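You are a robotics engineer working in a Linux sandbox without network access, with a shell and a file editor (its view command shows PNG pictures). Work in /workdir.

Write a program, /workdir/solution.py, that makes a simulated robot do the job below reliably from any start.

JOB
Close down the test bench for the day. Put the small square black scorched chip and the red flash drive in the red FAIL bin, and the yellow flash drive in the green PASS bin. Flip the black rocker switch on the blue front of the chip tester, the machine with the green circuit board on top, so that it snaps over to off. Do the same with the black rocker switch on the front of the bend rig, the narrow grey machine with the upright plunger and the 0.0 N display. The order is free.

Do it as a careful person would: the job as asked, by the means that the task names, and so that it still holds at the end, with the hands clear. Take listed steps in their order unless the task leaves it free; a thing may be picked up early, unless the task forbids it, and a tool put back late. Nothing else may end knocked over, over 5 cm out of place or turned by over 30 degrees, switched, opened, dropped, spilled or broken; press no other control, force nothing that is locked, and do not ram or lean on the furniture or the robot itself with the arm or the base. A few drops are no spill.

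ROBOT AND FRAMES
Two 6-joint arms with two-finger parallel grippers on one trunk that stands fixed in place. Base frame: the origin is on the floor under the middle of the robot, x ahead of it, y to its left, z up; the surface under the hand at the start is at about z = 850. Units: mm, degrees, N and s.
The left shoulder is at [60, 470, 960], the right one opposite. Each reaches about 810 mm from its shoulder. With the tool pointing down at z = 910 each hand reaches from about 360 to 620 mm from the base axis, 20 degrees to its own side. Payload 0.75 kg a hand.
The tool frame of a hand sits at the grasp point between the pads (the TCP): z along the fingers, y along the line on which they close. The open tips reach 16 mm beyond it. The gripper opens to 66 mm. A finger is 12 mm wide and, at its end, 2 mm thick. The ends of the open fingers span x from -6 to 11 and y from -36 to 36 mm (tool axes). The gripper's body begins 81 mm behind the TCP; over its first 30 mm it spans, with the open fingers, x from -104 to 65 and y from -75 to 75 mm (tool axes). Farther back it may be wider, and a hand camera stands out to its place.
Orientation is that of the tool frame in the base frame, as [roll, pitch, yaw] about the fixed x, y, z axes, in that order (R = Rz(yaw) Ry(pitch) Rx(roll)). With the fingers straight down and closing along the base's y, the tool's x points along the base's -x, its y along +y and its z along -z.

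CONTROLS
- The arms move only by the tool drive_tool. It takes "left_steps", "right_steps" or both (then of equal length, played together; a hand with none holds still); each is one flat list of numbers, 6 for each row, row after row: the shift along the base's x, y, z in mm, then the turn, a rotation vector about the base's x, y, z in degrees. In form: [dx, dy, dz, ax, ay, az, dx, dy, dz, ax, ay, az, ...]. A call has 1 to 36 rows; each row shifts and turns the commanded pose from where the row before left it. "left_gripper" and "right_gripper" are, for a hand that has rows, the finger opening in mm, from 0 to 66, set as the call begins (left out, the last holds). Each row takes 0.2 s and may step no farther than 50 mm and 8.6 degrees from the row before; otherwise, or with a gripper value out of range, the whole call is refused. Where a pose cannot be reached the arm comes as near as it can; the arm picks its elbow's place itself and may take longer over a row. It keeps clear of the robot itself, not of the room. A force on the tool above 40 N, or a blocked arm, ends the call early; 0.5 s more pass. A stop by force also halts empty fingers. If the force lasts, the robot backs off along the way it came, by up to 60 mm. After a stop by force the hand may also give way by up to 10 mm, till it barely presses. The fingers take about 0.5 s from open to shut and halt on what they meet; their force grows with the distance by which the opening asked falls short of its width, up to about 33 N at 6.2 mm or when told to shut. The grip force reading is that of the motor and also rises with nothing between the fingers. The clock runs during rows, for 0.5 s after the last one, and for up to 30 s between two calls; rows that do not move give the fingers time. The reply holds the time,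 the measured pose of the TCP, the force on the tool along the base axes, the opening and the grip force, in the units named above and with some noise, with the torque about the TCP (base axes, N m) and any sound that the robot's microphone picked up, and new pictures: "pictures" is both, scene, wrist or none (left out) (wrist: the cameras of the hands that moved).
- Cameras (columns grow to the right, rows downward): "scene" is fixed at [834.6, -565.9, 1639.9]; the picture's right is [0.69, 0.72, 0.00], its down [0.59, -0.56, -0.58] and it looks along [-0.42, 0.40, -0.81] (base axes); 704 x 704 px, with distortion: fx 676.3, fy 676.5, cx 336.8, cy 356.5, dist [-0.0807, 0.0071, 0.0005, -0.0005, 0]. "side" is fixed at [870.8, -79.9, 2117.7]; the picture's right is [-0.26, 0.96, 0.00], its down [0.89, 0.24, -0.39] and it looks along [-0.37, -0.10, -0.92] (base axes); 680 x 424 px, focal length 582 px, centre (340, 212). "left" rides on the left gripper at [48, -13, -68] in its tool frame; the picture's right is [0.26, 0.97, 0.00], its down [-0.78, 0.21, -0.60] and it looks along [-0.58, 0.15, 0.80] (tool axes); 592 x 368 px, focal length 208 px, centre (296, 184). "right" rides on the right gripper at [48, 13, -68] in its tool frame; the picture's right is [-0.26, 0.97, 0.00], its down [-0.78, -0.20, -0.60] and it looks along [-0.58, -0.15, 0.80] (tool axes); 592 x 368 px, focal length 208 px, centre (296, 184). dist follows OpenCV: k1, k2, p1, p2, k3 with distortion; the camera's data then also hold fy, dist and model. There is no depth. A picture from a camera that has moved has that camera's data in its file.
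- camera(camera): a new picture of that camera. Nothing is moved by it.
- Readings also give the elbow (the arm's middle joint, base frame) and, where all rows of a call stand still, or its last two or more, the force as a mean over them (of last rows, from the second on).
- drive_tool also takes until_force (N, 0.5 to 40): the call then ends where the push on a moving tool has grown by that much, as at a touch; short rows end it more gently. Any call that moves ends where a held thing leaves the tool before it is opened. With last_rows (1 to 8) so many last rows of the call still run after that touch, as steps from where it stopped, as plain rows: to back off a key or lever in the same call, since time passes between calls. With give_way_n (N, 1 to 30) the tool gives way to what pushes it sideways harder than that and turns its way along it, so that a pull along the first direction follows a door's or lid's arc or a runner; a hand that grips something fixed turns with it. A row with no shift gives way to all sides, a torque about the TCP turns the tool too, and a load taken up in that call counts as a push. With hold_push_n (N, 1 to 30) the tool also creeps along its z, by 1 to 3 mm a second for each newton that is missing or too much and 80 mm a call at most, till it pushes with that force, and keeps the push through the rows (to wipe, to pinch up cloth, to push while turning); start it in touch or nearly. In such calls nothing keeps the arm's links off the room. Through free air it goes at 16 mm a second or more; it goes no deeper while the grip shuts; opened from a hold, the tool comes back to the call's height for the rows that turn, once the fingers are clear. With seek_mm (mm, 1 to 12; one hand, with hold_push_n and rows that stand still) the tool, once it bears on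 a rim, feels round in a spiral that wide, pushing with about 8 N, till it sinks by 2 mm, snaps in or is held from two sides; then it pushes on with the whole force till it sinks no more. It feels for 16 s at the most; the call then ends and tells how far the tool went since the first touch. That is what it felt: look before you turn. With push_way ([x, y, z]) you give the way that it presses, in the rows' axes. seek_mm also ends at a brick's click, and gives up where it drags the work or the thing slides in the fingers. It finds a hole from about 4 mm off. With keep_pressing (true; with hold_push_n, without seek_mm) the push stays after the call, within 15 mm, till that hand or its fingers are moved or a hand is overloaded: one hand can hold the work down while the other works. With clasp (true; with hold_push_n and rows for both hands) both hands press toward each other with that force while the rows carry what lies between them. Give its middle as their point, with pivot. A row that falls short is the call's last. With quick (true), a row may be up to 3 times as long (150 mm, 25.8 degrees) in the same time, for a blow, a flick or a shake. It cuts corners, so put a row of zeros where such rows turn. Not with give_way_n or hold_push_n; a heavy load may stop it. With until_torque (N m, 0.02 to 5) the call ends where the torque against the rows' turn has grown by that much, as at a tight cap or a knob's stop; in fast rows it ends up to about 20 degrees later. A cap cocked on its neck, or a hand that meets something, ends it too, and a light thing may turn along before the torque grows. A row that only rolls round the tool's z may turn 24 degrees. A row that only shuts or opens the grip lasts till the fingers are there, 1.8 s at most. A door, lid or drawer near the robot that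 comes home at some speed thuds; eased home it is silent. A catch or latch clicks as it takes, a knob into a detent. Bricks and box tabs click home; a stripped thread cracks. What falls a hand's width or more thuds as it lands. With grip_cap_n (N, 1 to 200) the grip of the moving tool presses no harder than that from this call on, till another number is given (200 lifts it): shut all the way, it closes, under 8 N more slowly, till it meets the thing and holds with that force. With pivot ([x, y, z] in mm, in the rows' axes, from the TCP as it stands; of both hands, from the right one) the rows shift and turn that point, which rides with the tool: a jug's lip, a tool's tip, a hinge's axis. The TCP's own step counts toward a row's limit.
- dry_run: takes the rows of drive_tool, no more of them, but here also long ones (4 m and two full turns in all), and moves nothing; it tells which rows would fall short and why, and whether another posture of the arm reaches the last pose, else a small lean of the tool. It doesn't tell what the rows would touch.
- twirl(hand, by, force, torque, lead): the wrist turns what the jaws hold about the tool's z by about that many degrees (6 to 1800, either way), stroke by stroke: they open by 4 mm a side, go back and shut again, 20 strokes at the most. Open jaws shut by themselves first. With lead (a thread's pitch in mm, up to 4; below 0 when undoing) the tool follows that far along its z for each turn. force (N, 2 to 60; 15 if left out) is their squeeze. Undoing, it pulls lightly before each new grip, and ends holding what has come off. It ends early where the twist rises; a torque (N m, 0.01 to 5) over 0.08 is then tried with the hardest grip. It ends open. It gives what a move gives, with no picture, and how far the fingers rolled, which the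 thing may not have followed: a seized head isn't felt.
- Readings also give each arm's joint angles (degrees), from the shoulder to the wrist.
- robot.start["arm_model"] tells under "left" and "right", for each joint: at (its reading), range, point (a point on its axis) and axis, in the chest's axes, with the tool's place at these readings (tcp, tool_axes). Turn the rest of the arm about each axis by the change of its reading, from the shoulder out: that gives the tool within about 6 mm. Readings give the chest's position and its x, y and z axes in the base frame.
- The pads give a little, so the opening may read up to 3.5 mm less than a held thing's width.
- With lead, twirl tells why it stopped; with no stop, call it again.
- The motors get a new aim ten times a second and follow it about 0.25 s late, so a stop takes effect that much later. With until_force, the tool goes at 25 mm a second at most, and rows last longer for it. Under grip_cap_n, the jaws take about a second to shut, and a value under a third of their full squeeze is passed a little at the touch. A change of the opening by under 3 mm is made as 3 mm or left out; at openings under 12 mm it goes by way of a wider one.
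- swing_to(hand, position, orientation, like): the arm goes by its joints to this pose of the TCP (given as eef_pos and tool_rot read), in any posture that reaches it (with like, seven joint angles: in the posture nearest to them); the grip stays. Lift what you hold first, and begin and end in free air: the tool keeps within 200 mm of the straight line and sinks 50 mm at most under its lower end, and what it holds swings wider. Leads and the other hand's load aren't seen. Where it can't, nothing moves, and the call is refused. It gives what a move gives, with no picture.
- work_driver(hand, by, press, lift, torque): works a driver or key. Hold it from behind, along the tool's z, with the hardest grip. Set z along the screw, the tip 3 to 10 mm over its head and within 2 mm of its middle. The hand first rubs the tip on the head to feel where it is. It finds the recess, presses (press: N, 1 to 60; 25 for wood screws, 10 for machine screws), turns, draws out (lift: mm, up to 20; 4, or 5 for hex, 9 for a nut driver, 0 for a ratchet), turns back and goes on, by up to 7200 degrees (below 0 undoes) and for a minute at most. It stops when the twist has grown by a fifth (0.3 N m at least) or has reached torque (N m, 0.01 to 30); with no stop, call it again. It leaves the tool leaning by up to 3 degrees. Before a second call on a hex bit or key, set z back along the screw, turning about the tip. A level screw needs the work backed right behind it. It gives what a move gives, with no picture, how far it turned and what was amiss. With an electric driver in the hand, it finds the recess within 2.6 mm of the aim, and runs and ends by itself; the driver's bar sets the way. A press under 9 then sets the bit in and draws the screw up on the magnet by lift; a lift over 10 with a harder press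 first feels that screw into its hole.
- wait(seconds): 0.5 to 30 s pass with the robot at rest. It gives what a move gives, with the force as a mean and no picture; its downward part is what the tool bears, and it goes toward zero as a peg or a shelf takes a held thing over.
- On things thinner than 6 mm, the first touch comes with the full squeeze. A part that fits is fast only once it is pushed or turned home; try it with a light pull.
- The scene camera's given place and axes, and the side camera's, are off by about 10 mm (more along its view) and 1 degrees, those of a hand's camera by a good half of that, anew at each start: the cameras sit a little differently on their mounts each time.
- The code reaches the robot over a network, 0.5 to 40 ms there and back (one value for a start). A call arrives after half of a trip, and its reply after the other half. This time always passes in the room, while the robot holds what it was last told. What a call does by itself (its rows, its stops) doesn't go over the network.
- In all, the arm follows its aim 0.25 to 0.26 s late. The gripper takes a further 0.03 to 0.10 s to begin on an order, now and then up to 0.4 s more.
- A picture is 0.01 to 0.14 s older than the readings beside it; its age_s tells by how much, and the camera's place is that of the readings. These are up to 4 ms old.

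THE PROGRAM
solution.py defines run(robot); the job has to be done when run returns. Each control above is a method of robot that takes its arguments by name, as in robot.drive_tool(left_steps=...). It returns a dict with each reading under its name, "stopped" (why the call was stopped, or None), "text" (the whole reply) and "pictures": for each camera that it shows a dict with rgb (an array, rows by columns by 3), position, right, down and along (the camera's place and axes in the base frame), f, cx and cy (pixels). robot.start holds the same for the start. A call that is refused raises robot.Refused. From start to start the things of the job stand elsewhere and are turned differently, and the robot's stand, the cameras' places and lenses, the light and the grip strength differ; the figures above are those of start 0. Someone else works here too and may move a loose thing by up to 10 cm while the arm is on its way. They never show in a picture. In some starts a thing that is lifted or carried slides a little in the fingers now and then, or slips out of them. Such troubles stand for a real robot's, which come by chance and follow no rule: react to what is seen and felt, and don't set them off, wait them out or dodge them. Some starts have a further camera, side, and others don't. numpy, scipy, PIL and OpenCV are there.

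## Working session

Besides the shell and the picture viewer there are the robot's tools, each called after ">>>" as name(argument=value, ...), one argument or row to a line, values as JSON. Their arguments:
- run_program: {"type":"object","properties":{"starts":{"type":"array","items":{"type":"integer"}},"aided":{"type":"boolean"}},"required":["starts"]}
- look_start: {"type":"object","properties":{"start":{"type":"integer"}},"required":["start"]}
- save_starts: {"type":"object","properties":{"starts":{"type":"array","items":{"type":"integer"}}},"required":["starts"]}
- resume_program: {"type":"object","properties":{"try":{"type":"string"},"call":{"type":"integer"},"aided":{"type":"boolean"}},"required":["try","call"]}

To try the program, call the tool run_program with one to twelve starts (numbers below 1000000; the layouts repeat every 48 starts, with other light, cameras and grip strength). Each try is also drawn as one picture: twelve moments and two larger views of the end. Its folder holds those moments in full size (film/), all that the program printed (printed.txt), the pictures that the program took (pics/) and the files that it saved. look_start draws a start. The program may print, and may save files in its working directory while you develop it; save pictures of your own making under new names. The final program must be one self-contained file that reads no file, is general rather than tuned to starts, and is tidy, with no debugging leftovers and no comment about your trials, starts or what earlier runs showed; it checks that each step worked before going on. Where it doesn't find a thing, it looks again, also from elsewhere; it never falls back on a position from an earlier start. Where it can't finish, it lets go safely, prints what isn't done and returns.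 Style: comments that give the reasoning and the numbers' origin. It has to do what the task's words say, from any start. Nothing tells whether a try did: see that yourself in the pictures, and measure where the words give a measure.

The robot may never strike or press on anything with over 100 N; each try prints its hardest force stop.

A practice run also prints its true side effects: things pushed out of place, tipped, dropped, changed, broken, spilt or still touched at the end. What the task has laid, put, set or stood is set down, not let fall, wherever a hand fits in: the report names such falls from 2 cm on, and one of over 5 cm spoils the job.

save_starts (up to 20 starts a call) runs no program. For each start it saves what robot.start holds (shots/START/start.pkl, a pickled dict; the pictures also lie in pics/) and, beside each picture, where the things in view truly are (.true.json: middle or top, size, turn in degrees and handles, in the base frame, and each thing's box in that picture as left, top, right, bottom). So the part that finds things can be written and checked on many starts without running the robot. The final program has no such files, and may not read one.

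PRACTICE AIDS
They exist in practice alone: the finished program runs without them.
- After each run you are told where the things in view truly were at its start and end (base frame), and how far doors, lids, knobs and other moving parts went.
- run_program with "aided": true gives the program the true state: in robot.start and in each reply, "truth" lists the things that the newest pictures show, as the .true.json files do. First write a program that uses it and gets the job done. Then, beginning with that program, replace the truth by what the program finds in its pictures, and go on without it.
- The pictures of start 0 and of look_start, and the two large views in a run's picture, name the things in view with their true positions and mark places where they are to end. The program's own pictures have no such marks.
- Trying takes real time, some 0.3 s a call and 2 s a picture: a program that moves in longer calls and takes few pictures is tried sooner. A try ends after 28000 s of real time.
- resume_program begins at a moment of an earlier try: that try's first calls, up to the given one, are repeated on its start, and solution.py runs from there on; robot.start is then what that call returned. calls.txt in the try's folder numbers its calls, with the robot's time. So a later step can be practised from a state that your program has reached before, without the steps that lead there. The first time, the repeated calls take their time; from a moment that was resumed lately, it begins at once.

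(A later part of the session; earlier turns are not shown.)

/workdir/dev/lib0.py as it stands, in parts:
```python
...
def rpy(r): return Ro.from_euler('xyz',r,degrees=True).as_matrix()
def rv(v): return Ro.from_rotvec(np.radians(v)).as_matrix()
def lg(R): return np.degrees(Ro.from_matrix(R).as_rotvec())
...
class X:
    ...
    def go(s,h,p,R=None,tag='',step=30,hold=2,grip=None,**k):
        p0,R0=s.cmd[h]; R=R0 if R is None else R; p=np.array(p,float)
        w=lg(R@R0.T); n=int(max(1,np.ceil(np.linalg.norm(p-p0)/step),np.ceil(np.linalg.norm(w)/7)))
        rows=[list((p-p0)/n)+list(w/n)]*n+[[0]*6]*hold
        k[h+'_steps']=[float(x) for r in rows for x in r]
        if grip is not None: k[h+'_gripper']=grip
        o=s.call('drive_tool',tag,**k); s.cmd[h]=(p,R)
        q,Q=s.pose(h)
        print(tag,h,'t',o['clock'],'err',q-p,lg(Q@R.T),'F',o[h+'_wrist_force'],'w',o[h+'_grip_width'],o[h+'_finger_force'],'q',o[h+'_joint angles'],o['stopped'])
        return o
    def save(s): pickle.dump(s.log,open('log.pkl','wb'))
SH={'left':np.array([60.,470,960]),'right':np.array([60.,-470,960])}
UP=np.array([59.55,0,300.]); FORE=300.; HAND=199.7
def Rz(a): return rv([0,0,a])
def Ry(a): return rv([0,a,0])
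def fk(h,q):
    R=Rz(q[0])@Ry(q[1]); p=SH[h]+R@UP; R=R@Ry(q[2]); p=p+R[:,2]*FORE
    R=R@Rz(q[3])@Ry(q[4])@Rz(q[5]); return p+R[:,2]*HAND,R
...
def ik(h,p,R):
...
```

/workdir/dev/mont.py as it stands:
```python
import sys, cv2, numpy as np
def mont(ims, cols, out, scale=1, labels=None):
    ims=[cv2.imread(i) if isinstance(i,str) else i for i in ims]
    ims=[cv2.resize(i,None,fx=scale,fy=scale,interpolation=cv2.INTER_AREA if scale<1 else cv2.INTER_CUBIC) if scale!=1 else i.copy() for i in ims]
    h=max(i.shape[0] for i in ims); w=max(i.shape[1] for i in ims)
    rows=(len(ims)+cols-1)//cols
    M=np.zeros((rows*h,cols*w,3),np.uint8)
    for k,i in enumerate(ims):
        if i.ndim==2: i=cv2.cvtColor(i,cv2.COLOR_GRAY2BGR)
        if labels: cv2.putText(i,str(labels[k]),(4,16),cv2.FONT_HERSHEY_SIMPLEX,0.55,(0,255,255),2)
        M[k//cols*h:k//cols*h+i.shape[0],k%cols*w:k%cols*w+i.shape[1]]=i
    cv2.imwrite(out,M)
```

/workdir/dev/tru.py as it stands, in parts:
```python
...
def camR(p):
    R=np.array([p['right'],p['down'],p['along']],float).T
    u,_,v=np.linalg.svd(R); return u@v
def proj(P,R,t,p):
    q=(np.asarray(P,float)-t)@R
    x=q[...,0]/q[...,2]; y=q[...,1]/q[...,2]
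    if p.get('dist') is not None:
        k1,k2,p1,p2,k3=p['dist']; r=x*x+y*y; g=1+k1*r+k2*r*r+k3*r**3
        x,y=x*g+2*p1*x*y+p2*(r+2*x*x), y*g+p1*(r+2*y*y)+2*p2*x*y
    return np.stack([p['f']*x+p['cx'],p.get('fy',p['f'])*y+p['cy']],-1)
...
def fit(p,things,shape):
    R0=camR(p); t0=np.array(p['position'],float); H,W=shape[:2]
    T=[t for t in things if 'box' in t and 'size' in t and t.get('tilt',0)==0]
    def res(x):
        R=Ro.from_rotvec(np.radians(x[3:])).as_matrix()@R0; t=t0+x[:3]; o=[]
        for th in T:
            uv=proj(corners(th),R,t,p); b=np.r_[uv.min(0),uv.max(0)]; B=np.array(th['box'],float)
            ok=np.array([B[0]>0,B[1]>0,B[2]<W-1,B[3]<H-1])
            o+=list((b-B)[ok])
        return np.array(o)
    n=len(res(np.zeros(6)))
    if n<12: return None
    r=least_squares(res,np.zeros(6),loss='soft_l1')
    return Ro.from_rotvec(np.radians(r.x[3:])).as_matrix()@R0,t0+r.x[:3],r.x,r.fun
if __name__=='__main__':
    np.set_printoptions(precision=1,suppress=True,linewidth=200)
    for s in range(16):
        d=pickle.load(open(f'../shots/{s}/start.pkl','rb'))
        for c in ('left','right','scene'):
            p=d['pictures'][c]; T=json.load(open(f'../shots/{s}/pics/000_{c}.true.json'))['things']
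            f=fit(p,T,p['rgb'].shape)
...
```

```bash
cd /workdir/dev; cat > errm.py <<'E'
from lib0 import *
from scipy.optimize import least_squares
import glob
np.set_printoptions(precision=2,suppress=True,linewidth=200)
def frames(h,q):
    R1=Rz(q[0]); R2=R1@Ry(q[1]); e=SH[h]+R2@UP; R3=R2@Ry(q[2]); w=e+R3[:,2]*FORE; R4=R3@Rz(q[3]); R5=R4@Ry(q[4]); R6=R5@Rz(q[5])
    ax=[R1[:,2],R1[:,1],R1[:,1],R3[:,2],R4[:,1],R5[:,2]]; pt=[SH[h],SH[h],e,w,w,w]
    ms=[(1,0.8,(SH[h]+e)/2+R2[:,2]*50),(2,0.32,e+R3[:,2]*100),(3,0.41,e+R3[:,2]*260),(4,0.25,w+R5[:,2]*40),(5,0.75,w+R6@[-15,0,90])]
    tau=np.array([sum(np.cross(c-pt[j],[0,0,-9.81*m])@ax[j] for k,m,c in ms if k>=j) for j in range(6)])/1000
    return tau
for f in sorted(glob.glob('../runs/004*/sfm_*.pkl')):
    h=f.split('_')[-1][:-4]; V=[v for v in pickle.load(open(f,'rb')) if v['n']>30]
    for v in V:
        p,R=np.array(v['o'][h+'_eef_pos']),rpy(v['o'][h+'_tool_rot']); v['q']=ik(h,p,R)[0]; v['tau']=frames(h,v['q'])
    v=V[0]; p,R=fk(h,v['q']); ct=R.T@(v['t0']-p); cR=R.T@v['R0']
    for mode in ('off','off+sag'):
        def res(x):
            o=[]
            for v in V:
                p,R=fk(h,v['q']+x[:6]+(x[15:21]*v['tau'] if 'sag' in mode else 0)); t=p+R@(ct+x[6:9]); R=R@rv(x[9:12])@cR
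                G=Rz(x[12]); t=G@(t-SH[h])+SH[h]+[x[13],x[14],0]; R=G@R
                o+=list((v['t']-t)/0.7)+list(lg(v['R']@R.T)/0.15)
            return np.r_[o,x/([3]*6+[5]*3+[.6]*3+[3,20,20]+[2]*6)]
        r=least_squares(res,np.zeros(21)); e=r.fun[:6*len(V)].reshape(-1,6)*([.7]*3+[.15]*3)
        print(f[8:],mode,len(V),'rms',np.sqrt((e**2).mean(0)),'max',abs(e).max(0)); print('   off',r.x[:6],'cam',r.x[6:12],'sag',r.x[15:] if 'sag' in mode else '')
    print('   tau',np.mean([v['tau'] for v in V],0),np.std([v['tau'] for v in V],0))
E
python3 errm.py
```

```text
004_start1/sfm_right.pkl off 20 rms [2.03 1.25 1.18 0.21 0.21 0.15] max [4.55 2.66 2.84 0.38 0.53 0.31]
   off [ 1.19 -0.93  1.56 -3.02 -0.04  1.95] cam [-1.45  2.24  4.39 -0.49 -0.    0.05] sag 
004_start1/sfm_right.pkl off+sag 20 rms [1.88 1.35 1.1  0.19 0.23 0.14] max [4.22 2.72 2.91 0.3  0.58 0.3 ]
   off [ 1.17 -0.35  0.23 -3.01 -0.1   1.93] cam [-1.18  2.25  3.3  -0.46  0.05  0.05] sag [-0.   -0.04  0.26 -0.75 -0.4  -3.75]
   tau [0.   7.45 4.48 0.01 0.21 0.  ] [0.   1.46 0.13 0.09 0.12 0.02]
004_start13/sfm_left.pkl off 16 rms [1.35 2.82 1.28 0.33 0.39 0.19] max [2.34 6.3  2.46 0.75 1.04 0.36]
   off [ 0.79 -1.69  2.27 -2.07 -1.22  1.45] cam [-2.97 -0.19  3.23 -0.52  0.2   0.07] sag 
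004_start13/sfm_left.pkl off+sag 16 rms [1.46 2.71 1.17 0.34 0.33 0.18] max [2.33 6.02 2.11 0.84 0.82 0.35]
   off [ 0.82 -2.5   4.93 -2.11 -1.47  1.51] cam [-3.04 -0.04  4.76 -0.57  0.09  0.07] sag [-0.    0.06 -0.55  0.95  1.93 -1.41]
   tau [ 0.    7.41  4.5  -0.04  0.24 -0.  ] [0.   1.31 0.14 0.1  0.12 0.02]
004_start3/sfm_left.pkl off 14 rms [1.54 1.52 1.9  0.24 0.22 0.23] max [3.71 2.8  3.89 0.58 0.36 0.58]
   off [-0.05 -1.06  1.43 -2.19 -2.05 -1.28] cam [-2.85  3.96  7.48  0.85  0.21 -0.09] sag 
004_start3/sfm_left.pkl off+sag 14 rms [1.44 1.36 1.6  0.29 0.23 0.2 ] max [3.24 2.2  3.09 0.63 0.38 0.51]
   off [-0.04 -0.13  4.73 -2.36 -2.38 -1.28] cam [-3.26  4.37  7.33  0.79 -0.01 -0.09] sag [ 0.   -0.09 -0.78  0.37  1.82 -1.79]
   tau [ 0.    8.49  4.46 -0.04  0.21 -0.03] [0.   1.   0.15 0.11 0.13 0.02]
004_start3/sfm_right.pkl off 19 rms [0.75 0.84 1.12 0.12 0.19 0.12] max [1.62 2.27 3.23 0.41 0.55 0.34]
   off [ 0.37 -0.02  0.47 -2.89 -1.03  0.44] cam [4.43 0.84 0.14 0.41 0.12 0.02] sag 
004_start3/sfm_right.pkl off+sag 19 rms [0.76 0.82 1.1  0.12 0.18 0.11] max [1.46 2.11 3.35 0.39 0.54 0.26]
   off [ 0.38  0.45  0.57 -2.9  -1.15  0.47] cam [4.51 0.78 0.01 0.41 0.12 0.02] sag [-0.   -0.05 -0.03  0.1   0.48 -1.25]
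   tau [0.   8.6  4.49 0.04 0.24 0.01] [0.   0.57 0.12 0.1  0.09 0.02]
```

```bash
cd /workdir/dev
python3 - <<'E'
from lib0 import *
from tru import camR,proj
from mont import mont
from scipy.optimize import least_squares
L=pickle.load(open('../runs/004_start3/log.pkl','rb'))
h='right'; V=[o for t,k,o in L if t=='m' and h in o['pictures']]
mx=np.percentile([o['pictures'][h]['rgb'] for o in V],80,axis=0).astype(np.uint8)
o=V[0]; p=o['pictures'][h]; R=rpy(o[h+'_tool_rot']); ct=R.T@(p['position']-np.array(o[h+'_eef_pos'])); cR=R.T@camR(p)
print(ct,np.round(cR.T,3).tolist())
ct=ct+[4.4,0.8,0.1]; cR=rv([.41,.12,.02])@cR
ims=[]
for sg in(-1,1):
    X,Z=np.meshgrid(np.arange(-40,60,.125),np.arange(25,-75,-.125)); P=np.dstack([X,X*0+sg*33,Z])
    uv=proj(P,cR,ct,p).astype(np.float32)-.5; im=cv2.remap(mx,uv[...,0],uv[...,1],cv2.INTER_CUBIC); im=(255*(im/255.)**.5).astype(np.uint8)[...,::-1].copy()
    for x in range(-40,60,10): cv2.line(im,((x+40)*8,0),((x+40)*8,800),(0,0,255)); cv2.putText(im,str(x),((x+40)*8+2,12),0,.45,(0,0,255))
    for z in range(20,-75,-10): cv2.line(im,(0,(25-z)*8),(800,(25-z)*8),(0,0,255)); cv2.putText(im,str(z),(2,(25-z)*8-2),0,.45,(0,0,255))
    ims.append(im)
sc=[o for t,k,o in L if t=='scene'][0]['pictures']['scene']['rgb']
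a=cv2.imread('../shots/7/pics/000_scene.png')[80:300,300:520]; b=cv2.imread('../shots/18/pics/000_scene.png')[130:350,230:450]
ims+=[cv2.resize((255*(i/255.)**.6).astype(np.uint8),(800,800),interpolation=cv2.INTER_CUBIC) for i in(a,b)]
mont(ims,2,'../v/z.png')
E
```

```text
[ 47.4  12.6 -68.2] [[-0.255, 0.967, 0.001], [-0.776, -0.204, -0.597], [-0.576, -0.153, 0.803]]
```

View /workdir/v/z.png

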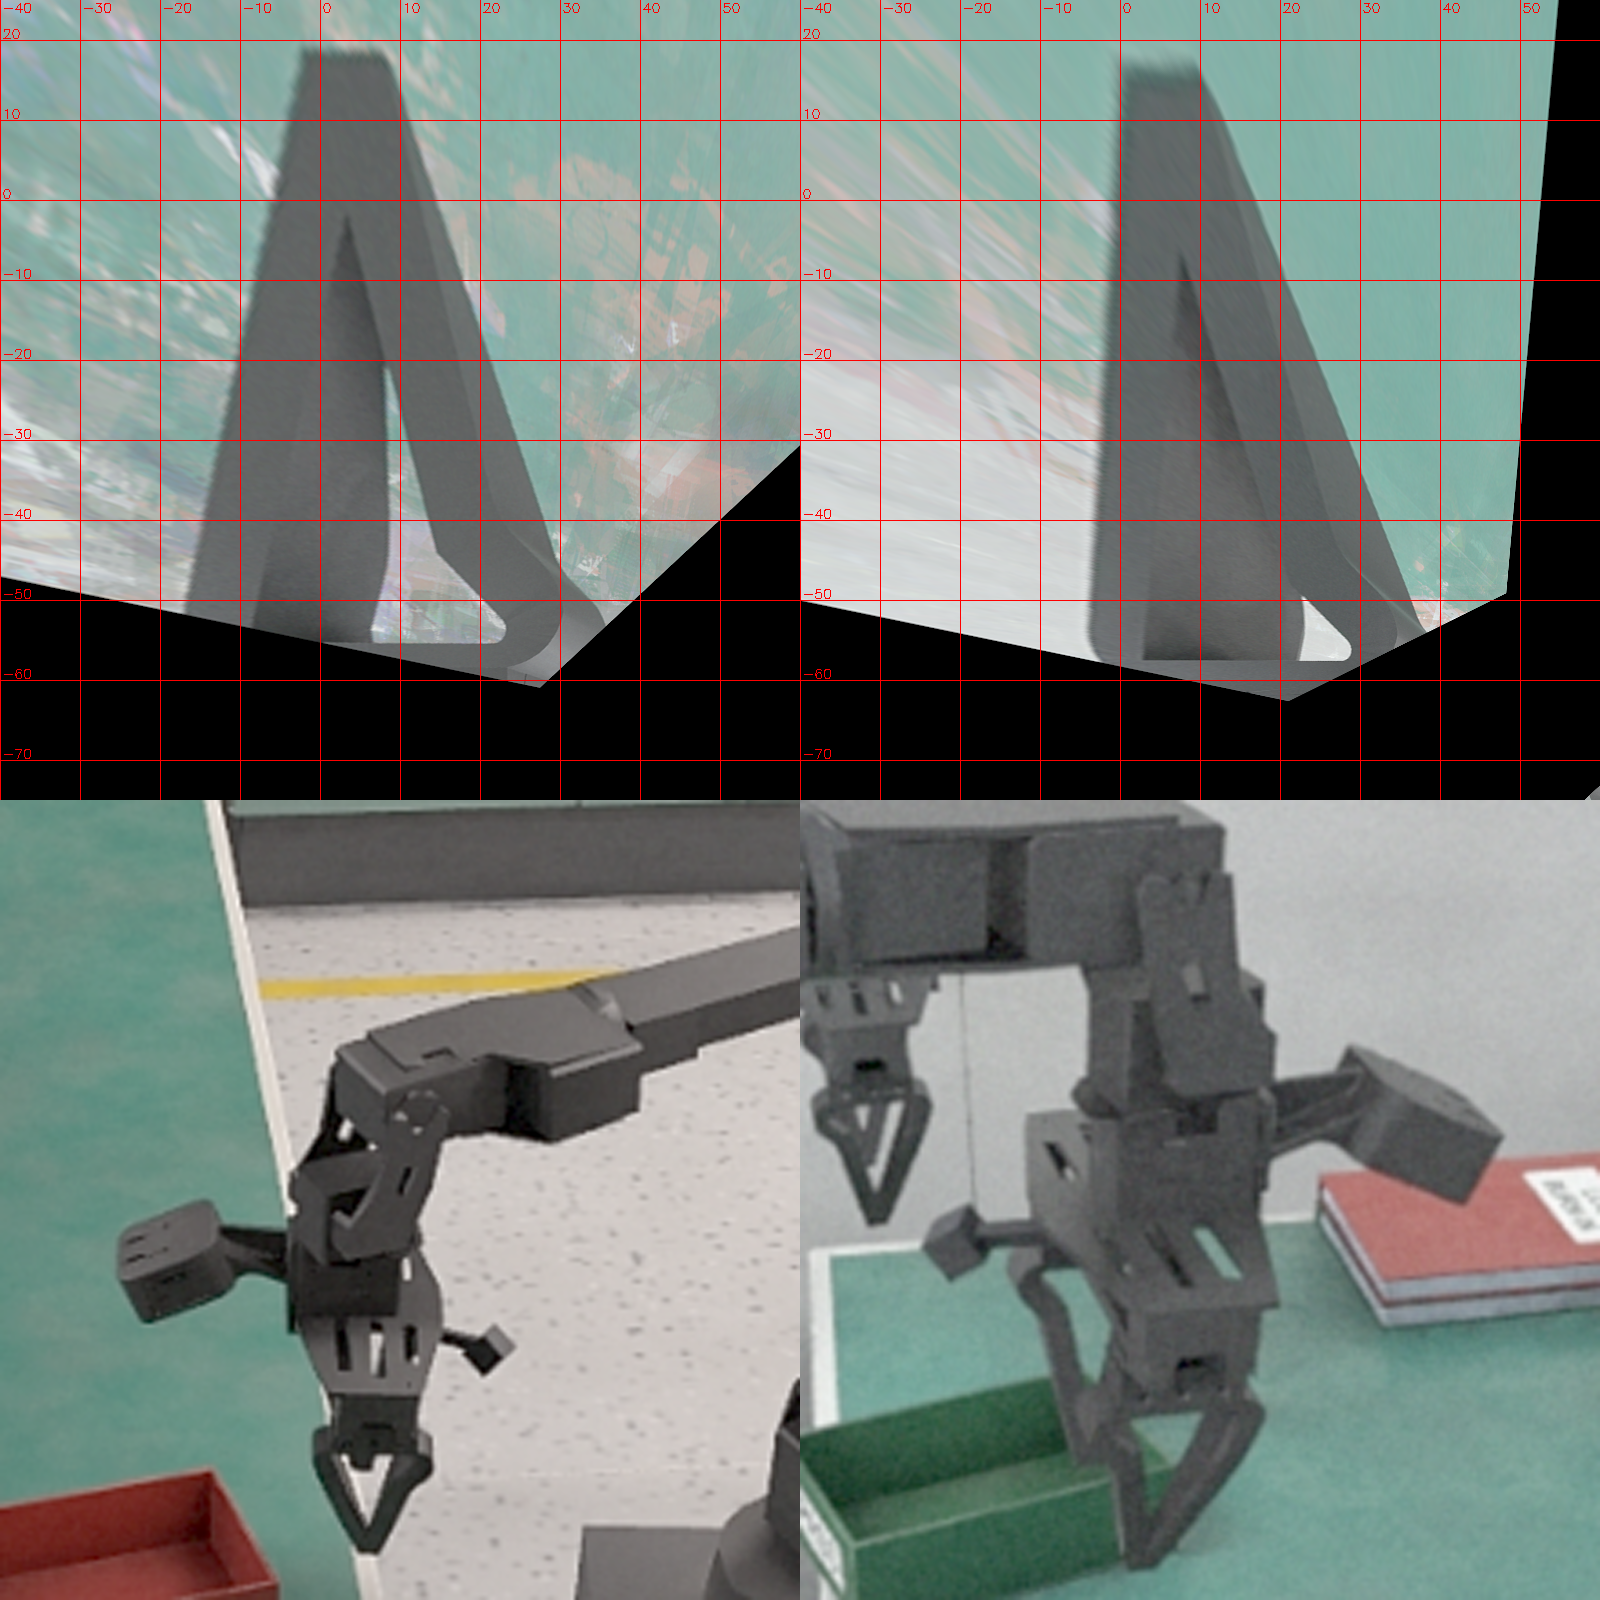

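```bash
cd /workdir/dev; cat > fing.py <<'E'
from lib0 import *
from tru import camR,proj
from scipy.optimize import least_squares
from scipy.ndimage import map_coordinates
np.set_printoptions(precision=2,suppress=True,linewidth=200)
def nominal(o,h):
    p=o['pictures'][h]; R=rpy(o[h+'_tool_rot']); return R.T@camR(p),R.T@(p['position']-np.array(o[h+'_eef_pos']))
def samples(M,w):
    P=[];D=[];S=[]
    for sg in(-1,1):
        for (a,b),n,lo,hi in zip(M,(14,4,10),(.06,.25,.08),(1,.75,1)):
            a=(a+[0,w/2,0])*[1,sg,1]; b=(b+[0,w/2,0])*[1,sg,1]
            for s in np.linspace(lo,hi,n): P.append(a+s*(b-a)); D.append((b-a)/np.linalg.norm(b-a)); S.append(sg)
    return np.array(P),np.array(D),np.array(S)
K={'f':208.4,'cx':296,'cy':184}
def geom(M,w,R,t):
    P,D,S=samples(M,w); uv=proj(P,R,t,K); d=proj(P+D*.5,R,t,K)-uv; d/=np.linalg.norm(d,axis=1)[:,None]
    return uv,np.c_[-d[:,1],d[:,0]]*S[:,None]
def edges(g,uv,n,k):
    s=np.arange(-k,k+.01,.5); q=uv[:,None]+n[:,None]*s[None,:,None]-.5
    pr=map_coordinates(g,[q[...,1],q[...,0]],order=1,mode='nearest'); d=pr[:,3:]-pr[:,:-3]; sm=(s[3:]+s[:-3])/2
    d=d*(pr[:,:-3]<np.log(75)); i=d.argmax(1).clip(1,d.shape[1]-2); r=np.arange(len(uv)); l,c,rr=d[r,i-1],d[r,i],d[r,i+1]
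    off=sm[i]+.25*((l-rr)/np.minimum(l-2*c+rr,-1e-6)).clip(-1,1)
    ok=(c>.15)&(uv[:,0]>3)&(uv[:,0]<589)&(uv[:,1]<365)
    return uv+n*off[:,None],ok
def prep(rgb): return cv2.GaussianBlur(np.log(rgb[...,1].astype(np.float32)+20),(0,0),.7)
def coarse(M,g,w,R,t):
    gb=cv2.GaussianBlur(np.minimum(g,np.log(110)),(0,0),1.5); best=(-9,)
    uv,n=geom(M,w,R,t); P,_,_=samples(M,w)
    G=np.stack(np.meshgrid(*[np.arange(-12,12.1,1.2)]*3,indexing='ij'),-1).reshape(-1,3)
    U=proj(P[None]-G[:,None],R,t,K)-.5
    f=lambda q:map_coordinates(gb,[q[...,1],q[...,0]],order=1,mode='nearest')
    sc=np.minimum(f(U+3*n)-f(U-3*n),.4).mean(1); return G[sc.argmax()]
def fitcam(M,views,R0,t0,x=None):
    if x is None: x=np.r_[coarse(M,*views[0],R0,t0),0,0,0]
    for k in(8,5,3,3):
        E=[]
        for g,w in views:
            uv,n=geom(M,w,rv(x[3:])@R0,t0+x[:3]); e,ok=edges(g,uv,n,k); E.append((w,e,n,ok))
        r=least_squares(lambda x:resid(M,E,R0,t0,x),x,loss='cauchy'); x=r.x
    return x,E,r.fun
def resid(M,E,R0,t0,x):
    o=[]
    for w,e,n,ok in E:
        uv,n2=geom(M,w,rv(x[3:])@R0,t0+x[:3]); o.append((((uv-e)*n2).sum(1))[ok]/.4)
    return np.r_[np.concatenate(o),x/[4,4,4,.5,.5,.5]]
if __name__=='__main__':
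    L=pickle.load(open('../runs/003_start0/log.pkl','rb')); R0,t0=nominal(L[1][2],'right')
    # hand-picked points: (width, side, name) -> px
    pts={'A':[(66,-1,228.1,157.1),(66,1,376.2,121.2),(35,-1,259.8,149.9),(35,1,339.4,130)],'B':[(66,-1,236.9,174.5),(66,1,376.6,141.7),(35,-1,267.7,168),(35,1,340.4,150.2)]}
    ln={'I':[(66,-1,201.4,368),(66,1,508.7,368),(35,-1,249,368),(35,1,432,368)],'O':[(66,-1,70,243),(66,1,592,136),(35,-1,125,234),(35,1,520,157)]}
    def res(x):
        A=np.r_[x[0],x[1],16];B=np.r_[x[2],x[1],16];I=np.r_[x[3:5],-45];O=np.r_[x[5:7],-30];t=t0+x[7:10];o=[]
        pr=lambda P,w,s:proj((P+[0,w/2,0])*[1,s,1],R0,t,K)
        for P,k in((A,'A'),(B,'B')):
            for w,s,u,v in pts[k]: o+=list(pr(P,w,s)-[u,v])
        for P,Q,k in((B,I,'I'),(A,O,'O')):
            for w,s,u,v in ln[k]: a,b=pr(P,w,s),pr(Q,w,s); d=(b-a)/np.linalg.norm(b-a); o.append(d[0]*(v-a[1])-d[1]*(u-a[0]))
        return np.r_[o,(x[0]+x[2]-5)]
    r=least_squares(res,[8,0,-3,-20,5,20,15,0,0,0]); print(r.x,abs(r.fun).max()); x=r.x
    M=np.array([[[x[2],x[1],16],[*x[3:5],-45]],[[x[0],x[1],16],[x[2],x[1],16]],[[*x[5:7],-30],[x[0],x[1],16]]])
    sets=[]
    for run in('003_start0','004_start1','004_start3','004_start13'):
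        L=pickle.load(open(f'../runs/{run}/log.pkl','rb'))
        for h in SH:
            V=[o for t,k,o in L if t[0]=='g' and h in o['pictures'] and o[h+'_grip_width']>19]; V.sort(key=lambda o:-o[h+'_grip_width'])
            if V: sets.append(([(prep(o['pictures'][h]['rgb']),o[h+'_grip_width']) for o in V],*nominal(V[0],h),run+h))
    for s in range(40):
        o=pickle.load(open(f'../shots/{s}/start.pkl','rb'))
        for h in SH: sets.append(([(prep(o['pictures'][h]['rgb']),66)],*nominal(o,h),f'{s}{h}'))
    X=[None]*len(sets)
    for it in range(4):
        F=[fitcam(M,v,R,t,X[i]) for i,(v,R,t,n) in enumerate(sets)]; X=np.array([f[0] for f in F])
        good=np.array([np.mean(abs(f[2][:-6])<2)>.7 and len(f[2])>40 for f in F])
        print(it,good.sum(),'mean',X[good].mean(0),'sd',X[good].std(0),'med res',np.median([np.median(abs(f[2][:-6]))*.4 for f in F]))
        m=X[good,:3].mean(0)*[1,0,1]; M=M-m; X[:,:3]-=m
        idx=list(range(5)); free=np.ones(M.shape,bool); free[0,:,2]=0; free[2,:,2]=0; free[1,:,0]=0
        def res(z):
            M2=M.copy(); M2[free]+=z[:free.sum()]; zz=z[free.sum():].reshape(-1,6)
            return np.concatenate([resid(M2,F[i][1],sets[i][1],sets[i][2],X[i]+zz[k]) for k,i in enumerate(idx)]+[z[:free.sum()]/3,[zz[:,0].mean()*30,zz[:,2].mean()*30]])
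        r=least_squares(res,np.zeros(free.sum()+30),loss='cauchy',max_nfev=15); M[free]+=r.x[:free.sum()]; X[:5]+=r.x[free.sum():].reshape(-1,6)
    print(M.round(2).tolist()); 
    for i in range(5): print(sets[i][3],X[i],np.median(abs(F[i][2]))*.4)
    print([sets[i][3] for i in np.where(~good)[0]]); print('L',X[5::2][good[5::2]].mean(0),'R',X[6::2][good[6::2]].mean(0),abs(X[good]).max(0))
    print(np.mean([s[2] for s in sets[6::2]],0),np.std([s[2] for s in sets[6::2]],0),np.std([lg(s[1]@sets[6][1].T) for s in sets[6::2]],0))
    np.save('M.npy',M)
E
time python3 fing.py
```

```text
[  7.29  -0.19  -2.29 -24.36   5.71  16.34  21.63  -2.75  -3.89   1.25] 2.077939149477203
0 73 mean [ 0.43  0.48 -0.65 -0.01  0.08  0.  ] sd [4.15 4.15 5.07 0.37 0.34 0.42] med res 0.11008042132358019
1 74 mean [-0.16  0.49  0.02 -0.    0.05  0.01] sd [4.11 4.14 5.03 0.37 0.34 0.37] med res 0.09969702245824519
2 74 mean [-0.1   0.42 -0.08 -0.01  0.02 -0.01] sd [4.09 4.15 5.   0.38 0.35 0.34] med res 0.09900823526376919
3 76 mean [-0.1   0.35  0.26 -0.01 -0.01 -0.01] sd [4.12 4.16 5.22 0.36 0.35 0.35] med res 0.10480766957564028
[[[-3.9, 0.45, 16.45], [-25.96, 6.43, -44.55]], [[7.22, 0.35, 17.75], [-2.37, 0.25, 17.57]], [[15.79, 22.27, -29.55], [6.17, 2.45, 16.45]]]
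003_start0right [-2.71 -4.1   1.22 -0.17  0.02 -0.36] 0.13601061319197275
004_start1right [-2.68  3.15 -1.08 -0.66  0.19  0.66] 0.1646880743829279
004_start3left [-4.    4.11 -0.97  0.41  0.17 -0.12] 0.14926884188838954
004_start3right [ 2.73  0.72 -0.25  0.48 -0.22  0.47] 0.296589059360585
004_start13left [-3.42  2.62 -2.31 -0.29 -0.19  0.4 ] 0.2693210742324985
['0right', '1right', '4left', '9right', '13left', '13right', '18right', '26left', '33left']
L [-0.32  0.64  0.9  -0.03 -0.   -0.19] R [ 0.62 -0.09 -0.83  0.   -0.02  0.15] [ 9.85 13.06 12.94  1.13  0.9   1.08]
[ 47.33  12.66 -68.32] [0.25 0.2  0.3 ] [0.06 0.05 0.05]
real	0m55.044s
user	0m56.368s
sys	0m1.292s
```

```bash
cd /workdir/dev
python3 - <<'E'
from tru import *
from mont import mont
ims=[]
for c in('scene','wrist'):
  n=0
  for s in range(40):
    for cc in([c] if c=='scene' else['left','right']):
        T=json.load(open(f'../shots/{s}/pics/000_{cc}.true.json'))['things']; im=cv2.imread(f'../shots/{s}/pics/000_{cc}.png')
        for t in T:
            if t['name']=='scorched chip' and 'box' in t:
                b=t['box']; ims.append(cv2.resize(cv2.getRectSubPix(im,(48,48),((b[0]+b[2])/2,(b[1]+b[3])/2)),(96,96),interpolation=cv2.INTER_CUBIC))
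mont(ims,16,'../v/a.png')
ims=[]
for s in range(40):
    for cc in['scene','left']:
        T=json.load(open(f'../shots/{s}/pics/000_{cc}.true.json'))['things']; im=cv2.imread(f'../shots/{s}/pics/000_{cc}.png')
        for t in T:
            if t['name']=='pass bin' and 'box' in t:
                b=t['box']; k=int(max(b[2]-b[0],b[3]-b[1])*1.3); ims.append(cv2.resize(cv2.getRectSubPix(im,(k,k),((b[0]+b[2])/2,(b[1]+b[3])/2)),(128,128),interpolation=cv2.INTER_AREA))
mont(ims,12,'../v/b.png')
cv2.imwrite('../v/z.png',np.vstack([cv2.imread('../v/a.png'),cv2.imread('../v/b.png')]))
E
```

```text
(no output)
```

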